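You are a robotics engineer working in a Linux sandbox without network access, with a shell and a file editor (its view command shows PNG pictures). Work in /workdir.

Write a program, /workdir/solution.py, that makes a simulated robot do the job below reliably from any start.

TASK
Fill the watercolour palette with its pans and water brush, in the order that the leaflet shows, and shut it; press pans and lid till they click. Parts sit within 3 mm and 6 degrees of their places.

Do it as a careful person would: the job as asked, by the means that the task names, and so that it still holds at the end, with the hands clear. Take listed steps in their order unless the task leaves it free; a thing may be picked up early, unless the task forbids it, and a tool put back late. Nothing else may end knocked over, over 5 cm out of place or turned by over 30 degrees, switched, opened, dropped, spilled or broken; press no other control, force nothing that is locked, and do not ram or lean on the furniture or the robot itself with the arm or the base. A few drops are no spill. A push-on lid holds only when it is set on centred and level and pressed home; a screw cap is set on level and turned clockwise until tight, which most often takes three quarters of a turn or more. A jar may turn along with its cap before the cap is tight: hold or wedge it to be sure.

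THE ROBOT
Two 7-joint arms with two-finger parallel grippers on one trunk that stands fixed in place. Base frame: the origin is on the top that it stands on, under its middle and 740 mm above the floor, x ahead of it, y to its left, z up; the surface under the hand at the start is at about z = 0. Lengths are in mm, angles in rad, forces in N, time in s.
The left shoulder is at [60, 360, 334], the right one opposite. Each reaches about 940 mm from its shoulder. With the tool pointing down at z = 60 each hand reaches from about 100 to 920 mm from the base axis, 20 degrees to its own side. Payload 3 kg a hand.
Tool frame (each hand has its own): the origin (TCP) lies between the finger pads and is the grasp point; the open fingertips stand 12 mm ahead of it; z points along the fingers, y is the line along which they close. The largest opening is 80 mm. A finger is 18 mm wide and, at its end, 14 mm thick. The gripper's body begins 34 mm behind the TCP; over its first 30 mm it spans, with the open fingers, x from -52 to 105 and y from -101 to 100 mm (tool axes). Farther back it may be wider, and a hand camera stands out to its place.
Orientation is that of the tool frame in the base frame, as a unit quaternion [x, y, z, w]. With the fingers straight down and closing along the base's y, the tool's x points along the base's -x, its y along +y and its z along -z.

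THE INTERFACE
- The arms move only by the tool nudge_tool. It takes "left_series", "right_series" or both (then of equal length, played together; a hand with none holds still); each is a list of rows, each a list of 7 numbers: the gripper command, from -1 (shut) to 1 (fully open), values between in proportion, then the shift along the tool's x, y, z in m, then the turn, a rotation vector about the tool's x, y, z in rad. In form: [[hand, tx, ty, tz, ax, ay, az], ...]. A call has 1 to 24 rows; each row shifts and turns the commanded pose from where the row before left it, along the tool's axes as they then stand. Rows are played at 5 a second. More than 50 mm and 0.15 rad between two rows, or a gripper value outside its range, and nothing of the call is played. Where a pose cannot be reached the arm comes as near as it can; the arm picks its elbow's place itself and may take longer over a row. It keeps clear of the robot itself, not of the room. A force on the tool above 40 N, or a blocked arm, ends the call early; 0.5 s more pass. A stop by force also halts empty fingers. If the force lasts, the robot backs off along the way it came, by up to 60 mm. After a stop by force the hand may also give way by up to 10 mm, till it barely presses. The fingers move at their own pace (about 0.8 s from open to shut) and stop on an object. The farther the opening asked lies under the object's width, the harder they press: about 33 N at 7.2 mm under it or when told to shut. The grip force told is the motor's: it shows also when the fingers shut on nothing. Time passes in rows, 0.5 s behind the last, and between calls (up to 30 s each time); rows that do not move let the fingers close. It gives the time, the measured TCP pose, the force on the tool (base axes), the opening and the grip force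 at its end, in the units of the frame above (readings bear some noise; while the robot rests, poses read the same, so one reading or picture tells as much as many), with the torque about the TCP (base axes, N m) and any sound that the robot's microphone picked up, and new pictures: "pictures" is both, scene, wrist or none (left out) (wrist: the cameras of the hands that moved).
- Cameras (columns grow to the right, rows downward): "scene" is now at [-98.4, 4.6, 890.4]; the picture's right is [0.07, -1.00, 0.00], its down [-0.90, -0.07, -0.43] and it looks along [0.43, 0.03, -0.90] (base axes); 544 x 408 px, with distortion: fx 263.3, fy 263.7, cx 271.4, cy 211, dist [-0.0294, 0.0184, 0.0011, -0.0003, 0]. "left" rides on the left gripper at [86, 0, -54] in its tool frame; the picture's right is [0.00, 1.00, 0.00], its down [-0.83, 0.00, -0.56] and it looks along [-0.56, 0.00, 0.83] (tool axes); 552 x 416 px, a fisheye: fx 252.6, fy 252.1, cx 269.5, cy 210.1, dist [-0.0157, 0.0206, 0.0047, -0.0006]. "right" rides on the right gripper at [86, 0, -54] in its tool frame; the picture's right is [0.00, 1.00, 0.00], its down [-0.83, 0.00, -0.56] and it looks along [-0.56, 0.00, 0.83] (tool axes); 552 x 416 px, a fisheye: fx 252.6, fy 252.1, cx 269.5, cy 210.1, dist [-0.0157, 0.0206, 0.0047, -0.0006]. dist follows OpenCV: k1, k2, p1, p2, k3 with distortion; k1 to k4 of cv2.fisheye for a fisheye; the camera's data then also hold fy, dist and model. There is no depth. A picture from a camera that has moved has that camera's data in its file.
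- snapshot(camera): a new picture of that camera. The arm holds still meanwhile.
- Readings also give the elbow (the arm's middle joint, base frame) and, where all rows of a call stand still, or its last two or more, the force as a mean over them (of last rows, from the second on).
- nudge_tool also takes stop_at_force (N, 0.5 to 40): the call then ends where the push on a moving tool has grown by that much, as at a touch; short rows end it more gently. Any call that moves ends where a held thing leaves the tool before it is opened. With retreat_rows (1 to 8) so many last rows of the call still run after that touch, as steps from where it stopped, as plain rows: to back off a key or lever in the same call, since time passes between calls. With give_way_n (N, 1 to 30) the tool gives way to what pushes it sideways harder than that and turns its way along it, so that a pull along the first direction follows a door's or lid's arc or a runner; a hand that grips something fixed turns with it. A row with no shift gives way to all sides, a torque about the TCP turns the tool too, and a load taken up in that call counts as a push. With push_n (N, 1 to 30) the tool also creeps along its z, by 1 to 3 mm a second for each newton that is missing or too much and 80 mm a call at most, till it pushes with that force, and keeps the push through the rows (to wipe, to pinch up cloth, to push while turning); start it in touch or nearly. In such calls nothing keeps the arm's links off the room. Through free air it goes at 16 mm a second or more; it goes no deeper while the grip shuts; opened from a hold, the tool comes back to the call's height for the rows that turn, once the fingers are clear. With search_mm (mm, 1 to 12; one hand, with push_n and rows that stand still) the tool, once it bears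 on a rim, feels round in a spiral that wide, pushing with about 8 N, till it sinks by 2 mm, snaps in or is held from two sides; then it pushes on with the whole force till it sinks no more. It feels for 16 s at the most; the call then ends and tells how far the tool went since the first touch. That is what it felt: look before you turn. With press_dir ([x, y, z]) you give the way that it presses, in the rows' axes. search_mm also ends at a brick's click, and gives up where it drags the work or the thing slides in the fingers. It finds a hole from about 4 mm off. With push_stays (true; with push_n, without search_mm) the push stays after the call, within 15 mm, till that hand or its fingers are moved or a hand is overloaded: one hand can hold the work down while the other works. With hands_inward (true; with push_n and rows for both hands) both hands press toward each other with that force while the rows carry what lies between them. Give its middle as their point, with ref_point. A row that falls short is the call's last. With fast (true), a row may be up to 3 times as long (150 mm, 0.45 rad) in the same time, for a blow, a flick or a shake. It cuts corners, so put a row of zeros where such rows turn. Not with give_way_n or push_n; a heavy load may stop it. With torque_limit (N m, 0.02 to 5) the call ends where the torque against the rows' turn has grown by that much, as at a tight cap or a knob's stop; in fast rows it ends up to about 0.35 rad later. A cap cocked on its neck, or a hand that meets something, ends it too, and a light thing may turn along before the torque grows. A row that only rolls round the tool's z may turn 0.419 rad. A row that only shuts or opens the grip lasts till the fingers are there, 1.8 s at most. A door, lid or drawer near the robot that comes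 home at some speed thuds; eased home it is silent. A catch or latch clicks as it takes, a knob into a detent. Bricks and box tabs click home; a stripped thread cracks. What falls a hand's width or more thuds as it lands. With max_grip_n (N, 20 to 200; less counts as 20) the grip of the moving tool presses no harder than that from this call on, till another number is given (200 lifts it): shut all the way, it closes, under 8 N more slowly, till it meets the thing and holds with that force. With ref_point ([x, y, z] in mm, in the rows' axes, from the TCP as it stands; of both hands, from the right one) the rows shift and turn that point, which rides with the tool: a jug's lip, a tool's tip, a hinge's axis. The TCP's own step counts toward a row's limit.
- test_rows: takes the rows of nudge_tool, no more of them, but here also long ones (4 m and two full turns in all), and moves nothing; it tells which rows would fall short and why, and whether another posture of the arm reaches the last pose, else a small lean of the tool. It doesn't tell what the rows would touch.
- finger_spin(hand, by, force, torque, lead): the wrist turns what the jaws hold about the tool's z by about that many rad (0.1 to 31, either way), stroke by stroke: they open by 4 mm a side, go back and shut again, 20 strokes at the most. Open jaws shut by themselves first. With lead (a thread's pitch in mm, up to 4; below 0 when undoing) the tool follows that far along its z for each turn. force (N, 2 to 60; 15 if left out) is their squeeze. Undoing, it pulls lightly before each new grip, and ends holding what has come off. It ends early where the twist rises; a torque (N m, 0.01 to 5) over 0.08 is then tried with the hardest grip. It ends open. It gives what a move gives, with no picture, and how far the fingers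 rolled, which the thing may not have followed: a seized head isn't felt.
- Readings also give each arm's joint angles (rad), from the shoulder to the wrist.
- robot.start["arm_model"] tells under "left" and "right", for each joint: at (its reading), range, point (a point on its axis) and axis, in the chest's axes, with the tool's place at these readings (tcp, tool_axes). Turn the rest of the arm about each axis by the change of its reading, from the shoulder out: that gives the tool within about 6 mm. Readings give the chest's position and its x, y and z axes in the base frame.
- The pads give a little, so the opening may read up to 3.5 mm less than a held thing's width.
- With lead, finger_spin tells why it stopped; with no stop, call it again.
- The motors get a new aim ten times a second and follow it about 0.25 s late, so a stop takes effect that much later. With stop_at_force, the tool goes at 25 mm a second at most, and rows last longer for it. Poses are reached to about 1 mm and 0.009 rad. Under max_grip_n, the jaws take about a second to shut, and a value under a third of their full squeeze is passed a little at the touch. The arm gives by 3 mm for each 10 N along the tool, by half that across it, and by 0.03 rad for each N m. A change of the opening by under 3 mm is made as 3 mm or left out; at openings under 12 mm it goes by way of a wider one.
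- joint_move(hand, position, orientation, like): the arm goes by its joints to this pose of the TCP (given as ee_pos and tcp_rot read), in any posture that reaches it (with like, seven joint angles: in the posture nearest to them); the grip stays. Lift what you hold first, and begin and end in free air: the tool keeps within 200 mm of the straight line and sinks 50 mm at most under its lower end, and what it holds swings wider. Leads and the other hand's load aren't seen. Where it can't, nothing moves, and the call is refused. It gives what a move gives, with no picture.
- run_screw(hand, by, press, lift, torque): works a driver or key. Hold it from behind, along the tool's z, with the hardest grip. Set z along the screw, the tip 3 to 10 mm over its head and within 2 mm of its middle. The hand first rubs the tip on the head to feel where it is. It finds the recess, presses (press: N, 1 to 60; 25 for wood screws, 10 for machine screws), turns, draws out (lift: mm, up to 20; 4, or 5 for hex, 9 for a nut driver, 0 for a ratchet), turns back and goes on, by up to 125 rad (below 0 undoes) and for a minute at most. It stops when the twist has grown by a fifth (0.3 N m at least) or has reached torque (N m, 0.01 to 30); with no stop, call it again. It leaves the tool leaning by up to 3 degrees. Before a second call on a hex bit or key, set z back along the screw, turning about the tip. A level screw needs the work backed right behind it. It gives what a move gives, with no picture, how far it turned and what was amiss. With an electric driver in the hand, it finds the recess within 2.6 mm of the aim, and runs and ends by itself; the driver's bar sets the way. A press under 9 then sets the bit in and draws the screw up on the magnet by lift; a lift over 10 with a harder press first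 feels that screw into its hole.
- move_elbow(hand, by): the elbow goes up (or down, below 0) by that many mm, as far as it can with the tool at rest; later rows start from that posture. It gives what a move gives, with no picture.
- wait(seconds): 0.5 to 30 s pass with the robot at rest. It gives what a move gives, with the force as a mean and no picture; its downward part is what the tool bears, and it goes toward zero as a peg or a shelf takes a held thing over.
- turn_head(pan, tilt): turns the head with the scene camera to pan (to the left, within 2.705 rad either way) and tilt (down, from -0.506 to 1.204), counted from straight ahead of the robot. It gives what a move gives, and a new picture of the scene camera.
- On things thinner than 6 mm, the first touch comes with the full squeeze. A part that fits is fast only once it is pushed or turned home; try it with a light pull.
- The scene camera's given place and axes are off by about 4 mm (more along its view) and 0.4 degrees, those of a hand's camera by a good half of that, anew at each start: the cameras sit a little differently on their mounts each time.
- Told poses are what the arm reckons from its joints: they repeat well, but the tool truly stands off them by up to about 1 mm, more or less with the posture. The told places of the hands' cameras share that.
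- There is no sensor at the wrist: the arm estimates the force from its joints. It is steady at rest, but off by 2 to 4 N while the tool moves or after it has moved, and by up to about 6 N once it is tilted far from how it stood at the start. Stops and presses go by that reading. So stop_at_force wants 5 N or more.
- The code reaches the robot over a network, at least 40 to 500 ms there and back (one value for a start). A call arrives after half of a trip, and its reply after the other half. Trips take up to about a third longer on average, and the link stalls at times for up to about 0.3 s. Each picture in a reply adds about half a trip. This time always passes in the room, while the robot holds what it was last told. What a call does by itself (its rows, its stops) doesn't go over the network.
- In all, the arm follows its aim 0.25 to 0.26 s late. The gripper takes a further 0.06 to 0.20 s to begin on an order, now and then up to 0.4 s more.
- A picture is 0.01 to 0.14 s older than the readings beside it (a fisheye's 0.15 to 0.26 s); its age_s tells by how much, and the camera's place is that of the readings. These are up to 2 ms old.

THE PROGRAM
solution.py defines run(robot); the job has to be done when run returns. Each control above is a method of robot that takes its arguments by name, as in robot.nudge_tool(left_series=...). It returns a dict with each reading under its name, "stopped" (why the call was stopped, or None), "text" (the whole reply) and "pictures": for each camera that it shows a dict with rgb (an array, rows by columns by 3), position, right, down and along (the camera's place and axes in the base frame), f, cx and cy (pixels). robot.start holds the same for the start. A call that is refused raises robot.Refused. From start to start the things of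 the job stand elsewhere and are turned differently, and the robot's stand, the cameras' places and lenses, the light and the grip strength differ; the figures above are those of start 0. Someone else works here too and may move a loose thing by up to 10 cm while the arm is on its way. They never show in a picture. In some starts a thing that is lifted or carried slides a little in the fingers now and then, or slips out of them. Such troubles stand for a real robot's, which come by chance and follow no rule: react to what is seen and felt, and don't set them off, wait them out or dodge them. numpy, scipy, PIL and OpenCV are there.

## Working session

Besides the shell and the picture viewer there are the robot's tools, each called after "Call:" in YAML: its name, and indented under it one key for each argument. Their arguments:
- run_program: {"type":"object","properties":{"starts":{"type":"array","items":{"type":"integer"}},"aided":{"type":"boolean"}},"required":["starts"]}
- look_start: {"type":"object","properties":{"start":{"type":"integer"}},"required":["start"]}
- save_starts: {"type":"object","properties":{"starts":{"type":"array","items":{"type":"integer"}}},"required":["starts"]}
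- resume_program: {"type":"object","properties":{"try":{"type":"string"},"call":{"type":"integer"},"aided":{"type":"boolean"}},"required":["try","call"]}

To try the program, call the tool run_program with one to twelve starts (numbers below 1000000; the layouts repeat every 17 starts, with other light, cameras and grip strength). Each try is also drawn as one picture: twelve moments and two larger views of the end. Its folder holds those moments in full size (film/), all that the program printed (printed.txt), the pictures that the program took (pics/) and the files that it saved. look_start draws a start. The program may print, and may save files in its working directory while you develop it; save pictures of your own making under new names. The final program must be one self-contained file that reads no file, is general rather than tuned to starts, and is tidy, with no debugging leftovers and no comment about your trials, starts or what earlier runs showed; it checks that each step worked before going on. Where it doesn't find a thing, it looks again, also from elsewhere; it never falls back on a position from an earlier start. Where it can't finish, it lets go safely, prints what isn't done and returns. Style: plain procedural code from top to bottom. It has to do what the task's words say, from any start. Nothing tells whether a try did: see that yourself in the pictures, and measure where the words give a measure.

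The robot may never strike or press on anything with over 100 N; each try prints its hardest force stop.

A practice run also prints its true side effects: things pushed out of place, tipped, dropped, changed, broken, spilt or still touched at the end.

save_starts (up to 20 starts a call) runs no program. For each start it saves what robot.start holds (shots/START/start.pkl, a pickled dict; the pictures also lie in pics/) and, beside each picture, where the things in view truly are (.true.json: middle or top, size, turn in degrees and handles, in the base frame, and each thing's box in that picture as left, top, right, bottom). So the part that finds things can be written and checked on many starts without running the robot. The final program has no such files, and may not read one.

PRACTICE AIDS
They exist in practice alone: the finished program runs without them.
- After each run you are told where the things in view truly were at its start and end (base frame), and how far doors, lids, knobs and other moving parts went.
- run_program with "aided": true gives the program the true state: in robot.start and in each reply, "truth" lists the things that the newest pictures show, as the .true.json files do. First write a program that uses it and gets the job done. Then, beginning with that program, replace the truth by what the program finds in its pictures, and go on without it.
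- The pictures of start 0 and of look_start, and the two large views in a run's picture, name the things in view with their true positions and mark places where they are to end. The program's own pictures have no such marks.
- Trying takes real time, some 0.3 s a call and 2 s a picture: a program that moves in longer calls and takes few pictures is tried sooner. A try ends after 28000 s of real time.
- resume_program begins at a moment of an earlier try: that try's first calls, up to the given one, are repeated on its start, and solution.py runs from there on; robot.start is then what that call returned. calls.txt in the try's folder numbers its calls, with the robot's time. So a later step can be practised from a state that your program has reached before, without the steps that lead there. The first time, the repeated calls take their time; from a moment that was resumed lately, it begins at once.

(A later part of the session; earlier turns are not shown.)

```bash
cd /workdir/dev && cat parts/40_find.py parts/50_move.py
```

```text
# ---------------------------------------------------------------- finding things

def hue_mask(rgb, hue, within, least):
    c = chroma(rgb)
    return (np.abs(wrap(np.angle(c) - hue)) < within) & (np.abs(c) > least)


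def leaflet_frame(x, yaw, lean, y=200.0):
    """The leaflet's face: x runs up it from its foot and z stands out towards the robot."""
    return frame((x, y, 0), turn([0, 0, yaw]) @ turn([0, lean - np.pi / 2, 0]))


def before_leaflet(leaflet, points):
    return (points - leaflet[:3, 3]) @ leaflet[:3, 2]


def find_leaflet(views):
    """The upright plane on which the print agrees best between the pictures."""
    prints = []
    for view in views:
        v, u = np.mgrid[:view['rgb'].shape[0]:4, :view['rgb'].shape[1]:4]
        free = visible(view, view['eye'] + 300 * sight_lines(view, np.c_[u.ravel(), v.ravel()]), margin=4.0)
        free = cv2.resize(free.reshape(u.shape).astype(np.float32), view['rgb'].shape[1::-1])
        light = np.log(view['rgb'] + 15)
        prints.append((cv2.GaussianBlur(light, (0, 0), 1.5) - cv2.GaussianBlur(light, (0, 0), 7)) * free[..., None])

    def disagreement(plane, step):
        grid = plane_grid(leaflet_frame(*plane), np.arange(25, 220, step), np.arange(-420, 480, step))
        seen = np.array([sample(image, project(view, grid)).ravel() for view, image in zip(views, prints)])
        products = seen @ seen.T
        return 1 - (products.sum() / np.trace(products) - 1) / (len(views) - 1)

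    best = min(product(np.arange(380, 680, 10.0), (-0.16, -0.08, 0, 0.08, 0.16), (0.45,)),
               key=lambda plane: disagreement(plane, 8.0))
    simplex = np.array(best) + np.vstack([np.zeros(3), np.diag([6, 0.04, 0.08])])
    result = minimize(disagreement, best, args=(4.0,), method='Nelder-Mead',
                      options=dict(initial_simplex=simplex, xatol=0.1, fatol=1e-4, maxfev=120))
    return leaflet_frame(*result.x) if result.fun < 0.8 else None


def read_leaflet(view, leaflet):
    """From the leaflet's view from above: the hues in the order of the wells, and whether the brush's barrel
    lies at the first well's end. None unless this picture shows the whole of that view."""
    rgb, seen = rectify(view, plane_grid(leaflet, np.arange(280, 10, -1.0), np.arange(500, -450, -1.0)))
    colours = chroma(rgb)
    inked = cv2.morphologyEx(((np.abs(colours) > 0.2) & seen).astype(np.uint8), cv2.MORPH_CLOSE, np.ones((3, 3)))
    for outline in cv2.findContours(inked, cv2.RETR_EXTERNAL, cv2.CHAIN_APPROX_SIMPLE)[0]:
        u, v, w, h = cv2.boundingRect(outline)
        if not (w > 80 and 0.85 < w / h * PALETTE[0] / PALETTE[1] < 1.15 and cv2.contourArea(outline) > 0.83 * w * h
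                and seen[max(v - 2, 0):v + h + 2, max(u - 2, 0):u + w + 2].all()):
            continue
        panel = cv2.resize(rgb[v:v + h, u:u + w], (int(PALETTE[1]), int(PALETTE[0])))
        for picture in (panel, panel[::-1, ::-1]):

            def patch(x, y, rows, columns):
                row, column = int(PALETTE[0] / 2 - x), int(PALETTE[1] / 2 - y)
                return chroma(picture[row - rows:row + rows, column - columns:column + columns].mean(axis=(0, 1)))

            swatches = np.array([patch(WELL_X, y, 7, 4) for y in WELL_YS])
            apart = np.abs(np.angle(swatches[:, None] / swatches)) + np.eye(len(swatches))
            if np.abs(swatches).min() > 0.25 and apart.min() > 0.17:
                return np.angle(swatches), abs(patch(TROUGH_X, 60, 3, 15)) > abs(patch(TROUGH_X, -60, 3, 15))
    return None


def in_work_area(job, points):
    return job.board is None or (box_distance(points, job.board, BOARD) < 130) & (before_leaflet(job.leaflet, points) > 0)


def search_shape(job, views, z, feature, parts, turns, count=1):
    """Where a pattern of rectangles (x, y, size, value) matches a feature of the things at height z."""
    xs, ys = np.arange(-40, 720, 2.0), np.arange(-320, 820, 2.0)
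    grid = plane_grid(frame((0, 0, z)), xs, ys)
    total, weight = np.zeros(grid.shape[:2]), np.full(grid.shape[:2], 1e-3)
    for view in views:
        rgb, seen = rectify(view, grid)
        near = seen * (300 / np.linalg.norm(grid - view['eye'], axis=2)) ** 3
        total, weight = total + feature(rgb, seen) * near, weight + near
    half = int(max(np.hypot(abs(x) + size[0] / 2, abs(y) + size[1] / 2) for x, y, size, _ in parts) / 2) + 1
    image = np.pad((total / weight * in_work_area(job, grid)).astype(np.float32), half)
    a, b = np.meshgrid(*[2.0 * np.arange(-half, half + 1)] * 2, indexing='ij')
    found = []
    for yaw in turns:
        pattern = np.zeros(a.shape, np.float32)
        for x, y, size, value in parts:
            pattern[(np.abs(a * np.cos(yaw) + b * np.sin(yaw) - x) < size[0] / 2)
                    & (np.abs(b * np.cos(yaw) - a * np.sin(yaw) - y) < size[1] / 2)] = value
        pattern[pattern < 0] *= pattern[pattern > 0].sum() / -pattern[pattern < 0].sum()
        match = cv2.matchTemplate(image, pattern / pattern[pattern > 0].sum(), cv2.TM_CCORR)
        i, j = np.unravel_index(match.argmax(), match.shape)
        found.append((match[i, j], xs[i], ys[j], yaw))
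    return sorted(found, reverse=True)[:count]


def find_board(job, views):
    def dark(rgb, seen):
        return rgb.max(axis=2) < 0.7 * np.percentile(rgb.max(axis=2)[seen], 80)

    match, x, y, yaw = search_shape(job, views, BOARD[2], dark, [(0, 0, BOARD[:2] + 40, -1), (0, 0, BOARD[:2], 1)],
                                    np.radians(np.arange(-90, 90, 3)))[0]
    if match < 0.3:
        raise RuntimeError('the board was not found')
    return fit_outline(views, level(x, y, BOARD[2] / 2, yaw), lambda eye: rectangle(BOARD / 2 - UP, -GREY, 8.0),
                       [8, 8, 0.1, 0.001, 0.001, 0.05], (10, 5, 3))[0]


def palette_guesses(job, views):
    parts = [(0, 0, PALETTE[:2] + 12, -1), (0, 0, PALETTE[:2] - 3, 1), (TROUGH_X, 0, TROUGH, -1)]
    parts += [(WELL_X, y, WELL, -1) for y in WELL_YS]
    found = search_shape(job, views, 15, lambda rgb, seen: hue_mask(rgb, 0.74, 0.2, 0.35), parts,
                         np.radians(np.arange(-180, 180, 4)), 4)
    return [level(x, y, BOARD[2] + PALETTE[2] / 2, yaw) for _, x, y, yaw in found
            if box_distance((x, y, BOARD[2] / 2), job.board, BOARD) < 10]


def lid_guesses(job, views):
    """Where the lid's colour shows and, once it may have come to lie on the palette, places all over that."""
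    def slate(rgb, seen):
        c = chroma(cv2.GaussianBlur(rgb, (0, 0), 1)) * np.exp(2.5j)
        return np.clip(c.real - np.abs(c.imag), 0, 0.25) * 4

    found = search_shape(job, views, 20, slate, [(0, 0, LID[:2] + 26, -1), (0, 0, LID[:2] + 2, 1)],
                         np.radians(np.arange(-90, 90, 4)), 3)
    guesses = [level(x, y, z, yaw) for _, x, y, yaw in found for z in (16, 26)]
    if 'brush' in job.done:
        guesses += [job.places['palette'] @ frame((x, y, 15 if x else 11), turn([0, 0, yaw]) @ turn([0, 0.26 * np.sign(x), 0]))
                    for x, y, yaw in product(range(-45, 46, 15), range(-28, 29, 14), (0, 0.17, -0.17))]
    return guesses


def brush_guesses(job, views):
    barrel = BRUSH[1] / 2 - COLLAR[1]
    return [level(x, y, z, yaw + half) @ frame((0, -COLLAR[1] - barrel / 2, 0)) for z in (12, 24, 31)
            for _, x, y, yaw in search_shape(job, views, z + 1, lambda rgb, seen: hue_mask(rgb, -3.0, 0.3, 0.3),
                                             [(0, 0, (30, barrel + 20), -1), (0, 0, (12, barrel), 1)],
                                             np.radians(np.arange(-90, 90, 3)))
            for half in (0, np.pi)]


def paint_points(frames, points):
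    return np.einsum('nij,kj->nki', frames[:, :3, :3], points) + frames[:, None, :3, 3]


def paint_area(view, frames):
    """How many pixels the paint of pans in these frames would fill."""
    ray = view['eye'] - frames[:, :3, 3] - PAINT[2] * frames[:, :3, 2]
    distance = np.linalg.norm(ray, axis=1)
    facing = (ray * frames[:, :3, 2]).sum(axis=1) / distance
    seen = visible(view, paint_points(frames, corners(2 * PAINT)[1::2])).all(axis=1)
    return 4 * PAINT[0] * PAINT[1] * facing * (view['f'] / distance) ** 2 * (seen & (facing > 0.15))


def paint_match(views, masks, frames):
    """For each frame of a pan: the share of its paint and of the paint's surround that the masks cover, and
    on how many pixels that was seen."""
    frames = np.array(frames)
    inside = paint_points(frames, np.array(list(product((-0.8, -0.4, 0, 0.4, 0.8), (-0.65, 0, 0.65), (1,)))) * PAINT)
    around = paint_points(frames, rectangle(PAINT + [2.5, 2.5, 0], GREY, 6.0)[:, :3])
    areas = np.array([paint_area(view, frames) for view in views])
    weights = np.sqrt(areas) / (np.sqrt(areas).sum(axis=0) + 1e-6)
    covered = [sum(w * sample(mask, project(view, points)).mean(axis=1) for view, mask, w in zip(views, masks, weights))
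               for points in (inside, around)]
    return covered[0], covered[1], areas.sum(axis=0)


def paint_masks(views, hue):
    return [hue_mask(view['rgb'], hue, 0.2, 0.3).astype(np.float32) for view in views]


def floors(job, spot, margin=0.0):
    """The heights at which a pan could stand within the margin of a spot."""
    heights = [0.0]
    for T, size, depths in ((job.board, BOARD, (0,)), (job.places.get('lid'), LID, (0,)),
                            (job.places['palette'], PALETTE, (0, 3.5) + (-8,) * bool(job.done))):
        outside = np.inf if T is None else box_distance(spot, T, [*size[:2], 200])
        if outside < margin:
            heights = heights * bool(outside > -margin) + [T[2, 3] + size[2] / 2 - depth for depth in depths]
    return heights


def pan_guesses(job, views, hue):
    """Frames of a pan, upright, on its side or leaning, that would explain patches of this hue."""
    masks, yaws = paint_masks(views, hue), np.radians(np.arange(0, 360, 15))
    stances = [[turn([0, 0, yaw]) @ turn(tip) for yaw in yaws for tip in tips]
               for tips in ([[0, 0, 0]], [[np.pi / 2, 0, 0], [0, np.pi / 2, 0]], [[0.45, 0, 0], [0, 0.3, 0]])]
    guesses = []
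    for view, mask in zip(views, masks):
        _, _, stats, middles = cv2.connectedComponentsWithStats(mask.astype(np.uint8), connectivity=4)
        for pixels, middle in zip(stats[1:, cv2.CC_STAT_AREA], middles[1:]):
            if pixels < 25:
                continue
            spot = on_height(view, middle, 17)
            full = 4 * PAINT[0] * PAINT[1] * (view['f'] / np.linalg.norm(spot - view['eye'])) ** 2
            if not (0.12 * full < pixels < 1.8 * full and in_work_area(job, spot)[0] and visible(view, spot)[0]):
                continue
            for rarity, turns in enumerate(stances):
                frames = [frame(place - PAINT[2] * R[:, 2], R) for floor in floors(job, spot[0], 20) for R in turns
                          for place in on_height(view, middle, floor + np.abs(R[2]) @ PAN / 2 + PAINT[2] * R[2, 2])]
                inside, around, seen = paint_match(views, masks, frames)
                merit = (inside - around) * np.minimum(seen / 300, 1) ** 0.25 - 0.05 * rarity
                guesses.append((merit.max(), frames[merit.argmax()]))
    return [T for merit, T in sorted(guesses, key=lambda guess: -guess[0])[:6] if merit > 0.4]


def foot(pan):
    points = apply(pan, corners(PAN))
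    return points[points[:, 2] < points[:, 2].min() + 0.1].mean(axis=0)


def along_sight(T, eye, rise):
    """A frame moved along the line of sight till it lies so much higher."""
    return frame(T[:3, 3] + (eye - T[:3, 3]) * rise / (eye[2] - T[2, 3]), T[:3, :3])


def propped(job, pan, name):
    """Whether there is something beside a leaning pan that it could lean on."""
    return any(T[2, 3] + size[2] / 2 > foot(pan)[2] + 2 and box_distance(apply(pan, corners(PAN)), T, size).min() < 8
               for T, size in obstacles(job, name))


def fit_pan(job, views, name, guess):
    """The best of the ways in which a pan near the guess could rest: on a face, or leaning on something."""
    hue, axis = job.hues[name], np.abs(guess[2, :3]).argmax()
    masks = paint_masks(views, hue)

    def fit(start, spread, reaches):
        return fit_outline(views, start, lambda eye: pan_edges(eye, hue, guess[2, :3]), spread, reaches)[:2]

    free = fit(guess, [5, 5, 2.5, 0.25, 0.25, 0.3], (3, 2, 1, 1))[0]
    eye = max(views, key=lambda view: paint_area(view, free[None])[0])['eye']
    flat = frame(free[:3, 3], turn(-tilt_to(free[:3, axis] * np.sign(free[2, axis]))) @ free[:3, :3])
    fits = [(guess, 0.0)]
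    for start, spread in ((flat, [3, 3, 0.2, 0.003, 0.003, 0.2]), (free, [3, 3, 0.7, 0.1, 0.1, 0.2])):
        for floor in floors(job, foot(start), 9):
            T, share = fit(along_sight(start, eye, floor - foot(start)[2]), spread, (2.5, 1.5, 1, 1))
            (inside,), (around,), (pixels,) = paint_match(views, masks, [T])
            merit = max((inside - around) * (0.6 + 0.4 * share), 0.6 * share * (inside > 0.8)) * (pixels > 60)
            if T[2, 2] < 0.5 and all(angle_between(view['eye'] - T[:3, 3], T[:3, 2]) > 1.0 for view in views):
                merit = max(merit, 0.6 * share)
            rarity = 0.03 * (T[2, 2] < 0.5) + 0.08 * (start is free) + 0.06 * (abs(floor - foot(guess)[2]) > 2)
            if floor in floors(job, foot(T), 6) and (start is flat or propped(job, T, name)):
                fits.append((T, merit - rarity))
    return max(fits, key=lambda fit: fit[1])


def fit_palette(job, views, guess):
    filled, brush = [job.hues[name] for name in PANS if name in job.done], 'brush' in job.done
    blockers = [(views[-1]['tool'] @ job.grip, SIZES[job.held])] if job.held else []
    blockers += [(guess @ frame(HOMES[name] - UP), SIZES[name]) for name in job.done]
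    T, share, hits = fit_outline(views, level(*guess[:2, 3], BOARD[2] + PALETTE[2] / 2, heading(guess)),
                                 lambda eye: palette_edges(eye, filled, brush), [6, 6, 2, 0.004, 0.004, 0.1],
                                 (4, 2, 1, 1), blockers=blockers)
    return T, (share - 0.15) * (hits > 35)


def fit_thing(job, views, name, guess):
    """The frame of a thing that lies near the guess, and how well the pictures bear it out, from 0 to 1.
    The lid and the brush keep the height of the guess, and lie level, unless they clearly lie otherwise."""
    if name == 'palette':
        return fit_palette(job, views, guess)
    if name in PANS:
        return fit_pan(job, views, name, guess)
    model, faint, roll = (lid_edges, 0.025, 1) if name == 'lid' else (brush_edges, 0.06, 0.01)
    if angle_between(guess[:3, 2], UP) < 0.07:
        guess = level(*guess[:3, 3], heading(guess))
    kept, freed = (fit_outline(views, guess, model, [6, 6, z, tilt, tilt * roll, 0.1], (6, 4, 2, 1.2, 1.2), faint,
                               axes=guess[:3, :3]) for z, tilt in ((0.5, 0.003), (5, 0.15)))
    T, share, hits = freed if freed[1] > kept[1] + 0.15 else kept
    return T, share * (hits > 25)


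def find_thing(job, views, name, least):
    """The frame of a thing that may lie anywhere in the pictures, or None if none is borne out this well."""
    if name in PANS:
        guesses, least = pan_guesses(job, views, job.hues[name]), 0.65
    else:
        guesses = {'palette': palette_guesses, 'lid': lid_guesses, 'brush': brush_guesses}[name](job, views)
    T, merit = max((fit_thing(job, views, name, guess) for guess in guesses), key=lambda fit: fit[1], default=(None, 0))
    return T if merit > least else None


def bright_patch(light, size):
    """(contrast, row, column, yaw) of the patch of this size that is most clearly brighter than all its sides."""
    found = []
    for yaw in np.radians(np.arange(0, 180, 10)):
        R, steps = turn([0, 0, yaw])[:2, :2], []
        for axis, sign in product((0, 1), (1, -1)):
            out, run = sign * R[:, axis], R[:, 1 - axis] * (size[1 - axis] / 2 - 3)
            steps.append(sum(s * np.roll(light, -np.rint(out * (size[axis] / 2 - 2 * s) + k * run).astype(int), (0, 1))
                             for k in (-1, 0, 1) for s in (1, -1)))
        contrast = np.nan_to_num(np.min(steps, axis=0))
        found.append((contrast.max(), *np.unravel_index(contrast.argmax(), contrast.shape), yaw))
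    return max(found)


def find_bare_pan(job, views, name):
    """The frame of a pan in the last picture that turns its paint away from all of them, or None."""
    view, xs, fits = views[-1], np.arange(-220, 221.0), []
    v, u = np.mgrid[:view['rgb'].shape[0], :view['rgb'].shape[1]]
    ground = on_height(view, np.c_[u.ravel(), v.ravel()], 3)
    free = visible(view, ground, [(T, size + 4) for T, size in obstacles(job, name)[:-1]]) & in_work_area(job, ground)
    free &= np.linalg.norm(ground - view['eye'], axis=1) < 340
    light = np.where(free.reshape(u.shape), np.log(view['rgb'].min(axis=2) + 10), np.nan).astype(np.float32)
    for floor, tip in product((0, BOARD[2]), ([np.pi, 0, 0], [np.pi / 2, 0, 0], [0, np.pi / 2, 0])):
        size = np.abs(turn(tip)) @ PAN
        grid = plane_grid(frame((*view['eye'][:2], floor + size[2])), xs, xs)
        _, row, column, yaw = bright_patch(cv2.GaussianBlur(sample(light, project(view, grid)), (3, 3), 1), 0.97 * size)
        for half in (0, np.pi):
            guess = frame(grid[row, column] - size[2] / 2 * UP, turn([0, 0, yaw + half]) @ turn(tip))
            T, merit = fit_pan(job, [view], name, guess)
            fits.append((T, merit - sum(paint_area(other, T[None])[0] for other in views) / 500))
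    T, merit = max(fits, key=lambda fit: fit[1])
    print('   bare', round(merit, 2), brief(T))  # dev
    return T if merit > 0.45 else None


def refit(job, views, name):
    """Updates a thing's place, and tells whether it still lay where it was last seen. A filled palette that
    does not show is under its lid, and keeps its place."""
    before = job.places[name]
    T, merit = (None, 0) if before is None else fit_thing(job, views, name, before)
    doubtful = merit < (0.4 if name in ('palette', 'brush') else 0.65)
    found = find_thing(job, views, name, max(0.4, merit + 0.05)) if doubtful else None
    T = found if found is not None or merit < 0.4 else T
    job.places[name] = before if T is None and name == 'palette' and 'brush' in job.done else T
    print('   refit', name, round(merit, 2), found is not None, brief(T))  # dev
    return T is not None and before is not None and np.linalg.norm(T[:3, 3] - before[:3, 3]) < 12


def fit_grip(job, view, height=None):
    """Updates where the held thing sits in the fingers. Its pitch changes only if the picture leaves no doubt.
    One picture tells little of a pan's height: unless that is given, a pan that shows much lower has slid down."""
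    name, tool = job.held, view['tool']
    before = tool @ job.grip
    if name in PANS:
        model, spread, faint = lambda eye: held_pan_edges(eye, job.hues[name]), [0.05, 4, 0.1, 0.005, 0.001, 0.001], 0.05
    elif name == 'lid':
        model, spread, faint = lid_edges, [0.3, 0.5, 0.6, 0.01, 0.004, 0.02], 0.025
    else:
        model, spread, faint = brush_edges, [0.3, 6, 1.5, 0.05, 0.001, 0.02], 0.06
    fits = [(fit_outline([view], before @ frame((0, shift, 0), turn([pitch, 0, 0])), model, spread, (3, 2, 1, 1), faint,
                         axes=before[:3, :3], margin=0.0), 0.02 * abs(shift) + 0.2 * (pitch != 0) + 0.2 * abs(pitch))
            for shift, pitch in product((0, -5, 5), (0, -0.05, 0.05, -0.12, 0.12, -0.25, 0.25, -0.45, 0.45))]
    T, share, hits = max(fits, key=lambda fit: fit[0][1] - fit[1])[0]
    nearer, ray = (T[:3, 3] - before[:3, 3]) @ tool[:3, 0], view['eye'] - T[:3, 3]
    if height is not None:
        T = along_sight(T, view['eye'], height - T[2, 3])
    elif name in PANS and nearer > 1.3:
        T = along_sight(T, view['eye'], -nearer * ray[2] / (ray @ tool[:3, 0]))
    print('   grip', name, round(share, 2), hits, brief(np.linalg.inv(tool @ job.grip) @ T))  # dev
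    if share < (0.33 if name == 'lid' else 0.5) or hits < 20:
        raise RuntimeError(f'{name} does not show where it was gripped')
    job.grip = np.linalg.inv(tool) @ T


# ---------------------------------------------------------------- moving the arms

def tool_frame(pose):
    return frame(pose[:3], turn([pose[3], pose[4], 0]) @ turn([0, 0, pose[5]]) @ DOWN)


def middle_yaw(arm, place):
    return np.arctan2(place[1] - arm.side * SHOULDER[1], place[0] - SHOULDER[0]) + arm.yaw


def pose_for(arm, tool):
    tilt = tilt_to(-tool[:3, 2])
    yaw = heading(turn(-tilt) @ tool[:3, :3] @ DOWN)
    return np.r_[tool[:3, 3], tilt[:2], wrap(yaw, middle_yaw(arm, apply(tool, -HAND_LENGTH * UP)))]


def lifted(pose, height):
    return pose + [0, 0, height, 0, 0, 0]


def backed(pose, distance):
    return pose - np.r_[tool_frame(pose)[:3, 2] * distance, 0, 0, 0]


def strain(arm, tool):
    """0 where the arm reaches a tool frame with ease, 1 at the limits of its joints and infinite beyond them."""
    wrist = apply(tool, -HAND_LENGTH * UP)
    span = wrist - SHOULDER * [1, arm.side, 1]
    ahead = span @ tool[:3, 2]
    aside = np.sqrt(span @ span - ahead ** 2) - WRIST_OFFSET
    stretch = np.hypot(ahead, aside)
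    margin = min(stretch - 230, 712 - stretch)
    if margin >= 0:
        bend = np.arctan2(aside, ahead) - np.arccos((FOREARM ** 2 + stretch ** 2 - UPPER_ARM ** 2) / (2 * FOREARM * stretch))
        margin = min(margin, 100 * (bend + 0.2), 60 * (2.75 - abs(pose_for(arm, tool)[5] - middle_yaw(arm, wrist))))
    return max(0.0, 1 - margin / 30) ** 2 if margin >= 0 else np.inf


@lru_cache
def hand_points(opening):
    points = []
    for (low, high), step in zip(hand_boxes(opening), (7, 7, 9, 9, 12, 40, 12, 40, 12)):
        points += product(*[np.linspace(a, b, 2 + int((b - a) / step)) for a, b in zip(low[:2], high[:2])],
                          (low[2], high[2] - 10, high[2]))
    return np.array(points)


def loaded_points(job):
    """Points on the hand and on what it holds, in the tool's frame."""
    if not job.held:
        return hand_points(round(job.opening))
    return np.vstack([hand_points(round(width(job))), apply(job.grip, corners(SIZES[job.held]))])


def room(job, tool, points, boxes=()):
    """How far points of the tool stay from the table, the leaflet, the arms' feet and the boxes."""
    points = apply(tool, points)
    gaps = [points[:, 2].min() + 1.5,
            np.hypot(points[:, 0] - SHOULDER[0], np.abs(points[:, 1]) - SHOULDER[1]).min() - FOOT_RADIUS]
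    if job.leaflet is not None:
        gaps.append(before_leaflet(job.leaflet, points).min() - 6)
    low = points[points[:, 2] < 60]
    return min(gaps + [box_distance(low, T, size).min() for T, size in boxes if len(low)])


def raised(pose, points, height=TRAVEL_HEIGHT):
    return lifted(pose, max(0, height - apply(tool_frame(pose), points)[:, 2].min()))


def measured(job):
    """The tool's frame by the last reading, shifted to agree with the camera's place at the last picture."""
    hand = job.arm.hand
    return frame(job.reading[hand + '_ee_pos'] + job.drift, Rotation.from_quat(job.reading[hand + '_tcp_rot']).as_matrix())


def width(job):
    return job.reading[job.arm.hand + '_gripper_width']


def force(job):
    return np.array(job.reading[job.arm.hand + '_force'])


def poses_along(start, way, step, angle):
    poses = [start]
    for goal in way:
        change = goal - poses[-1]
        count = int(max(np.linalg.norm(change[:3]) / step, np.linalg.norm(change[3:]) / angle)) + 1
        poses += list(np.linspace(poses[-1], goal, count + 1)[1:])
    return poses


def rows_along(job, way, step, angle):
    frames = [tool_frame(pose) for pose in poses_along(job.pose, way, step, angle)]
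    changes = [np.linalg.inv(a) @ b for a, b in zip(frames, frames[1:])]
    return np.array([[2 * job.opening / OPEN - 1, *T[:3, 3] / 1000, *Rotation.from_matrix(T[:3, :3]).as_rotvec()]
                     for T in changes]).tolist()


def move(job, way, **options):
    """Plays the way and notes a click. Raises if the arm was stopped, fell short or lost what it held."""
    rows = rows_along(job, way, 30 if job.held else 45, 0.12)
    for first in range(0, len(rows), 24):
        job.reading = job.robot.nudge_tool(**{job.arm.hand + '_series': rows[first:first + 24]}, **options)
        job.clicked = 'snap' in job.reading['text'] or job.clicked and 'heard: pop' not in job.reading['text']
        stop = job.reading['stopped'] or 'the arm fell short' * ('out of reach' in job.reading['text'])
        if job.held and ('left the tool' in stop or width(job) < 0.7 * SIZES[job.held].min()):
            job.held, stop = None, 'it slipped out of the fingers'
        if stop:
            job.pose = pose_for(job.arm, measured(job))
            raise RuntimeError(stop)
    job.pose = way[-1]


def aim(job, pose, **options):
    """Moves to a pose nearby, making up for how far the hand stands off its last order."""
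    move(job, [job.pose + pose - pose_for(job.arm, measured(job))], **options)


def set_fingers(job, opening):
    job.opening = opening
    move(job, [job.pose])


def reaches(job, way):
    with suppress(job.robot.Refused):
        rows = rows_along(job, way, 300, 0.8)
        return 'fall short' not in job.robot.test_rows(**{job.arm.hand + '_series': rows})['text']
    return False


def route(job, goal, then=()):
    """A way to the goal that passes over all things, straight or by the arm's lane, along which the arm can
    go and then go on. None if there is none."""
    points, arm = loaded_points(job), job.arm
    ends = [raised(job.pose, points), raised(goal, points)]
    lane = []
    for pose in ends:
        place = (arm.lane[0], np.clip(pose[1], *arm.lane[1:]), pose[2])
        yaw = np.clip(pose[5], middle_yaw(arm, place) - 2.6, middle_yaw(arm, place) + 2.6)
        lane.append(raised(np.array([*place, 0, 0, yaw]), points))
    ways = [(way, [tool_frame(pose) for pose in poses_along(way[0], way[1:], 20, 0.15)])
            for way in (ends, [ends[0], *lane, ends[1]])]
    for way, tools in sorted(ways, key=lambda way: sum(strain(arm, T) == np.inf for T in way[1])):
        least = min(0, room(job, tools[0], points))
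        if (all(room(job, T, points) >= least and apply(T, points)[:, 2].min() > TRAVEL_HEIGHT - 6 for T in tools)
                and reaches(job, [*way, goal, *then])):
            return [*way, goal]
    return None


def travel(job, goal):
    way = route(job, goal)
    if way is None:
        raise RuntimeError('there is no clear way for the arm')
    move(job, way)


def take_over(job, arm):
    job.arm, job.views = arm, []
    job.pose = pose_for(arm, measured(job))


def photograph(job):
    """A picture from the working hand, taken once the arm has come to rest."""
    hand = job.arm.hand
    job.reading = job.robot.wait(seconds=0.6)
    view = develop(job.robot.snapshot(camera=hand)['pictures'][hand], width(job))
    job.drift = view['tool'][:3, 3] - job.reading[hand + '_ee_pos']
    return view


def look(job):
    """A picture from the working hand, with the camera where it truly sits."""
    view = photograph(job)
    job.view = moved_view(view, frame(view['tool'][:3, :3] @ job.mounts[job.arm.hand]))
    return job.view


def calibrate(job):
    """Measures how the camera sits on the hand, against one background after another till the fingers show well."""
    start = job.pose
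    for tilt, yaw in product((0, -0.3, 0.3), (0, -0.4, 0.4)):
        move(job, [start + [0, 0, 0, 0, tilt, yaw]])
        error = mount_error(photograph(job))
        if error is not None:
            break
    job.mounts[job.arm.hand] = np.zeros(3) if error is None else error
    print('mount', job.arm.hand, error, tilt, yaw)  # dev


def park(job):
    """Takes the empty hand up and aside, and straightens out the arm's posture there. The right hand stays
    near the board: drawn in towards its shoulder, it would swing its elbow out to the wall."""
    arm, job.opening = job.arm, OPEN
    place = [250, 720, 290] if arm is LEFT else [430, job.board[1, 3] - 320, 430]
    with suppress(RuntimeError):
        move(job, route(job, np.r_[place, 0, 0, 0]) or [lifted(job.pose, place[2] - job.pose[2])])
    with suppress(job.robot.Refused):
        if measured(job)[2, 3] > place[2] - 50:
            job.reading = job.robot.joint_move(hand=arm.hand, position=place, orientation=[0, 1, 0, 0], like=arm.posture)


def use_arm(job, arm, afresh=False):
    """Brings this arm in with its elbow well up, after parking the one that has worked so far."""
    if job.arm is not arm or afresh:
        park(job)
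        take_over(job, arm)
    if job.reading[arm.hand + '_elbow'][2] < 420:
        job.reading = job.robot.move_elbow(hand=arm.hand, by=150)
    if arm.hand not in job.mounts:
        calibrate(job)
```

```bash
cd /workdir/dev && cat parts/60_plan.py
```

```text
# ---------------------------------------------------------------- choosing grips and places

def obstacles(job, *but):
    """Frames and sizes of all that lies about, but for the named things."""
    boxes = [(T, SIZES[name]) for name, T in job.places.items() if T is not None and name not in but]
    if 'palette' not in but and job.places['palette'] is not None:
        boxes += [(job.places['palette'] @ frame(HOMES[name]), SIZES[name]) for name in job.done]
    return boxes + job.rests + [(job.board, BOARD - 3 * UP)]


def grips(name, T):
    """Ways to take a thing, as (cost, tool frame, opening, grip). A lean above 0 lifts the camera."""
    R = T[:3, :3]
    upright = np.abs(R[2]).argmax() if name in PANS else 2
    up = R[:, upright] * np.sign(R[2, upright])
    if name in PANS:
        axes = [axis for axis in (0, 1) if axis != upright]
        options = product(axes, (0, 0.35, -0.35, 0.7, -0.7), (0,), (0,), (-0.8, -0.6, *LEANS, 1.1, 1.3),
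                          ((1, 15), (4, 15), (1, 9), (4, 9), (-1.5, 9)))
    elif name == 'lid':
        options = product((0,), (0,), (0, 15, -15, 30, -30), (0,), LEANS[:7], ((1, 20), (1, 12)))
    else:
        options = product((0,), (0,), (0, 10, -10, 20, -20, 56, -56), (0, 0.17, -0.17, 0.3, -0.3), LEANS[:7],
                          ((3.5, 18), (3.5, 10)))
    for (axis, skew, shift, roll, lean, (depth, slack)), sign in product(options, (1, -1)):
        rolled = turn(R[:, 1] * roll)
        closing, above = rolled @ turn(up * skew) @ R[:, axis] * sign, rolled @ up
        along = turn(closing * lean) @ -above
        place = (T[:3, 3] + R[:, 1] * shift + above * (12 * np.cos(lean) + 9 * abs(np.sin(lean)) - depth)
                 + 2 * np.sign(lean) * np.cross(closing, above))
        tool = frame(place, np.c_[np.cross(closing, along), closing, along])
        cost = (2 * abs(skew) + abs(shift) / 60 + abs(roll) + max(lean, -1.6 * lean) + angle_between(along, -UP)
                + 0.4 * (slack < 15) - 0.05 * depth)
        opening = min(OPEN, np.abs(closing @ rolled @ R) @ SIZES[name] + slack)
        yield cost, tool, round(opening), np.linalg.inv(tool) @ frame(T[:3, 3], rolled @ R)


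def lies_square(job, name):
    """Whether a thing can go straight home: it lies level and, if it is the lid, lets the palette be seen."""
    T = job.places[name]
    ridge = apply(T, np.outer(np.linspace(-0.5, 0.5, 9), LID * [0, 1, 0]))
    hides = name == 'lid' and box_distance(ridge, job.places['palette'], PALETTE + 99 * UP).min() < LID[0] / 2 - 3
    return name == 'brush' or T[2, 2] > 0.997 and not hides


def fits_well(grip):
    """Whether a pan is held by its ends, near its middle, and so that the fingers stay off the palette."""
    tool = np.linalg.inv(grip)
    tips = tool[2, 3] + 12 * tool[2, 2] - 9 * abs(tool[2, 0])
    return abs(tool[0, 1]) > 0.99 and tool[2, 0] > -0.08 and tool[2, 2] < -0.65 and -2.5 < tips < 3.5 and abs(tool[1, 3]) < 7


def seats(job, name):
    """The frames, in the palette's, in which a thing is at home, with their cost."""
    if name == 'brush':
        return [(2 * abs(roll), frame(HOMES[name], turn([0, 0, 0 if job.barrel_first else np.pi]) @ turn([0, roll, 0])))
                for roll in (0, 0.15, -0.15, 0.3, -0.3)]
    return [(0, frame(HOMES[name], turn([0, 0, yaw]))) for yaw in (0, np.pi)]


def home_pose(job, arm, name, grip, seat):
    """The pose that sets the held thing home; the brush is let go with the fingers just above the pans."""
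    pose = pose_for(arm, job.places['palette'] @ seat @ np.linalg.inv(grip))
    return raised(pose, hand_points(18), job.places['palette'][2, 3] + 13.3) if name == 'brush' else pose


def ways_home(job, arm, name, grip):
    """(cost, pose, seat) for taking a thing home in this grip, best first. A pan is seen best with the hand
    leaning and the camera over the empty wells."""
    ways = []
    for cost, seat in seats(job, name) if name not in PANS or fits_well(grip) else ():
        if strain(arm, job.places['palette'] @ seat @ np.linalg.inv(grip)) < 0.55:
            pose = home_pose(job, arm, name, grip, seat)
            tool = tool_frame(pose)
            gap = room(job, tool, hand_points(round(min(OPEN, SIZES[name][0] + 8))), obstacles(job, name, 'palette'))
            if name in PANS:
                cost += 4 * abs(tool[2, 0] - 0.5) + 2 * (tool[:3, 0] @ job.places['palette'][:3, 1] > 0)
            if gap > 1.5:
                ways.append((cost + 2 * strain(arm, tool) + 3 / gap, pose, seat))
    return sorted(ways, key=lambda way: way[0])


def best_ways_home(job, name):
    """(cost, arm, pose) for taking a thing home in the best grips that there are."""
    ways = [(cost + way[0] + 0.5 * (arm is LEFT), arm, way[1])
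            for cost, _, _, grip in sorted(grips(name, np.eye(4)), key=lambda option: option[0])
            if grip[1, 0] > 0.9 or name == 'brush' for arm in (RIGHT, LEFT) for way in ways_home(job, arm, name, grip)]
    return sorted(ways, key=lambda way: way[0])[:12]


def rest_leans(grip):
    """(cost, lean) for setting a thing down so that it comes to lie upright or, failing that, on its side."""
    leans = []
    for lean in LEANS:
        tip = angle_between(DOWN @ turn([0, lean, 0]) @ grip[:3, 2], UP)
        if tip < 0.72 or abs(tip - np.pi / 2) < 0.37:
            leans.append((2.3 + 0.5 * abs(lean) + (2 * tip if tip < 0.72 else 5 + 6 * abs(tip - np.pi / 2)), lean))
    return leans


def free_spots(job, name):
    """(cost, place) for spots on the board where a thing can lie in line with the palette, clear of the rest,
    and be taken home from."""
    outline = np.array(list(product((-0.5, 0, 0.5), np.linspace(-0.5, 0.5, 9), (0,)))) * SIZES[name]
    boxes, ways, home = obstacles(job, name), best_ways_home(job, name), apply(job.places['palette'], HOMES[name])
    for x, y in product(np.arange(-80, 70, 20), np.arange(-200, 201, 20)):
        spot = apply(job.board, (x, y, (BOARD[2] + SIZES[name][2]) / 2))
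        points = apply(level(*spot, heading(job.places['palette'])), outline)
        gap = min(box_distance(points, T, size).min() for T, size in boxes[:-1])
        if gap > 15 and box_distance(points, job.board, [*BOARD[:2], 100]).max() < -8:
            tools = ((cost, arm, frame(spot - home + UP) @ tool_frame(pose)) for cost, arm, pose in ways)
            onward = next((cost + strain(arm, tool) for cost, arm, tool in tools if strain(arm, tool) < 0.7
                           and room(job, tool, hand_points(round(SIZES[name][0] + 15)), boxes) > 3), 20)
            again = np.linalg.norm(spot - job.source[:3, 3]) < 30
            yield onward + again + max(0, 2 - gap / 25) + np.linalg.norm(spot - home) / 500, spot


def ways_down(job):
    """Poses for setting the held thing down where it can be taken afresh, best first; last, where it came from."""
    name, arm, points, palette, ways = job.held, job.arm, loaded_points(job), job.places['palette'], []
    spots = list(free_spots(job, name)) if name != 'brush' and palette is not None else []
    for (onward, spot), (cost, lean), quarter in product(spots, sorted(rest_leans(job.grip))[:4], range(4)):
        R = turn([0, 0, heading(palette) + quarter * np.pi / 2]) @ DOWN @ turn([0, lean, 0])
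        tool = frame(np.r_[(spot - R @ job.grip[:3, 3])[:2], BOARD[2] + 1 - (points @ R[2]).min()], R)
        crosswise = abs((R @ job.grip[:3, 0]) @ palette[:3, 1])
        if (name in PANS or crosswise < 0.2) and strain(arm, tool) < np.inf:
            pose = pose_for(arm, tool)
            ways.append((cost + onward + strain(arm, tool) + 0.5 * crosswise + 0.03 * abs(pose[5] - job.pose[5]), pose))
    boxes, opened = obstacles(job, name), hand_points(round(min(OPEN, width(job) + 9)))
    poses = (pose for _, pose in sorted(ways, key=lambda way: way[0]) if room(job, tool_frame(pose), opened, boxes) > 2)
    return [*islice(poses, 25), lifted(pose_for(arm, job.source @ np.linalg.inv(job.grip)), 0.5)]


def pick_plans(job, name):
    """(cost, arm, pose, opening, grip, home pose or None) for the best ways to take a thing."""
    options, afresh = [], min((way[0] for way in best_ways_home(job, name)), default=0) + job.regrips
    for cost, tool, opening, grip in grips(name, job.places[name]):
        down = afresh + min(rest_leans(grip), default=(np.inf,))[0] if name != 'brush' else np.inf
        for arm in (RIGHT, LEFT):
            total = cost + strain(arm, tool) + 0.5 * (arm is LEFT)
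            if total < np.inf and strain(arm, tool @ frame((0, 0, -65))) < np.inf:
                ways = ways_home(job, arm, name, grip) if lies_square(job, name) else []
                onward, home = min([(down, None)] + [way[:2] for way in ways], key=lambda way: way[0])
                total += onward + 0.5 * sum(angle_between(tool[:3, 1], other) < 0.2 for other in job.tried)
                options += [(total, arm, tool, opening, grip, home)] * bool(total < np.inf)
    boxes, plans = obstacles(job, name), []
    for cost, arm, tool, opening, grip, home in sorted(options, key=lambda option: option[0]):
        if sum(plan[1] is arm for plan in plans) < 50 and room(job, tool, hand_points(opening), boxes) > 2:
            gap = min(room(job, tool @ frame((0, 0, -back)), hand_points(opening), boxes) for back in (10, 25, 65))
            plans += [(cost, arm, pose_for(arm, tool), opening, grip, home)] * bool(gap > 2)
    return plans


def hindrance(job, name):
    """The lid or a pan that leaves the fingers no room at this thing or at its home. None if there is none."""
    for other in [None] + [other for other in ('lid', *PANS) if other != name and job.places.get(other) is not None]:
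        without = SimpleNamespace(**dict(vars(job), places={**job.places, other: None}))
        if best_ways_home(without, name) and pick_plans(without, name):
            return other
    return None
```

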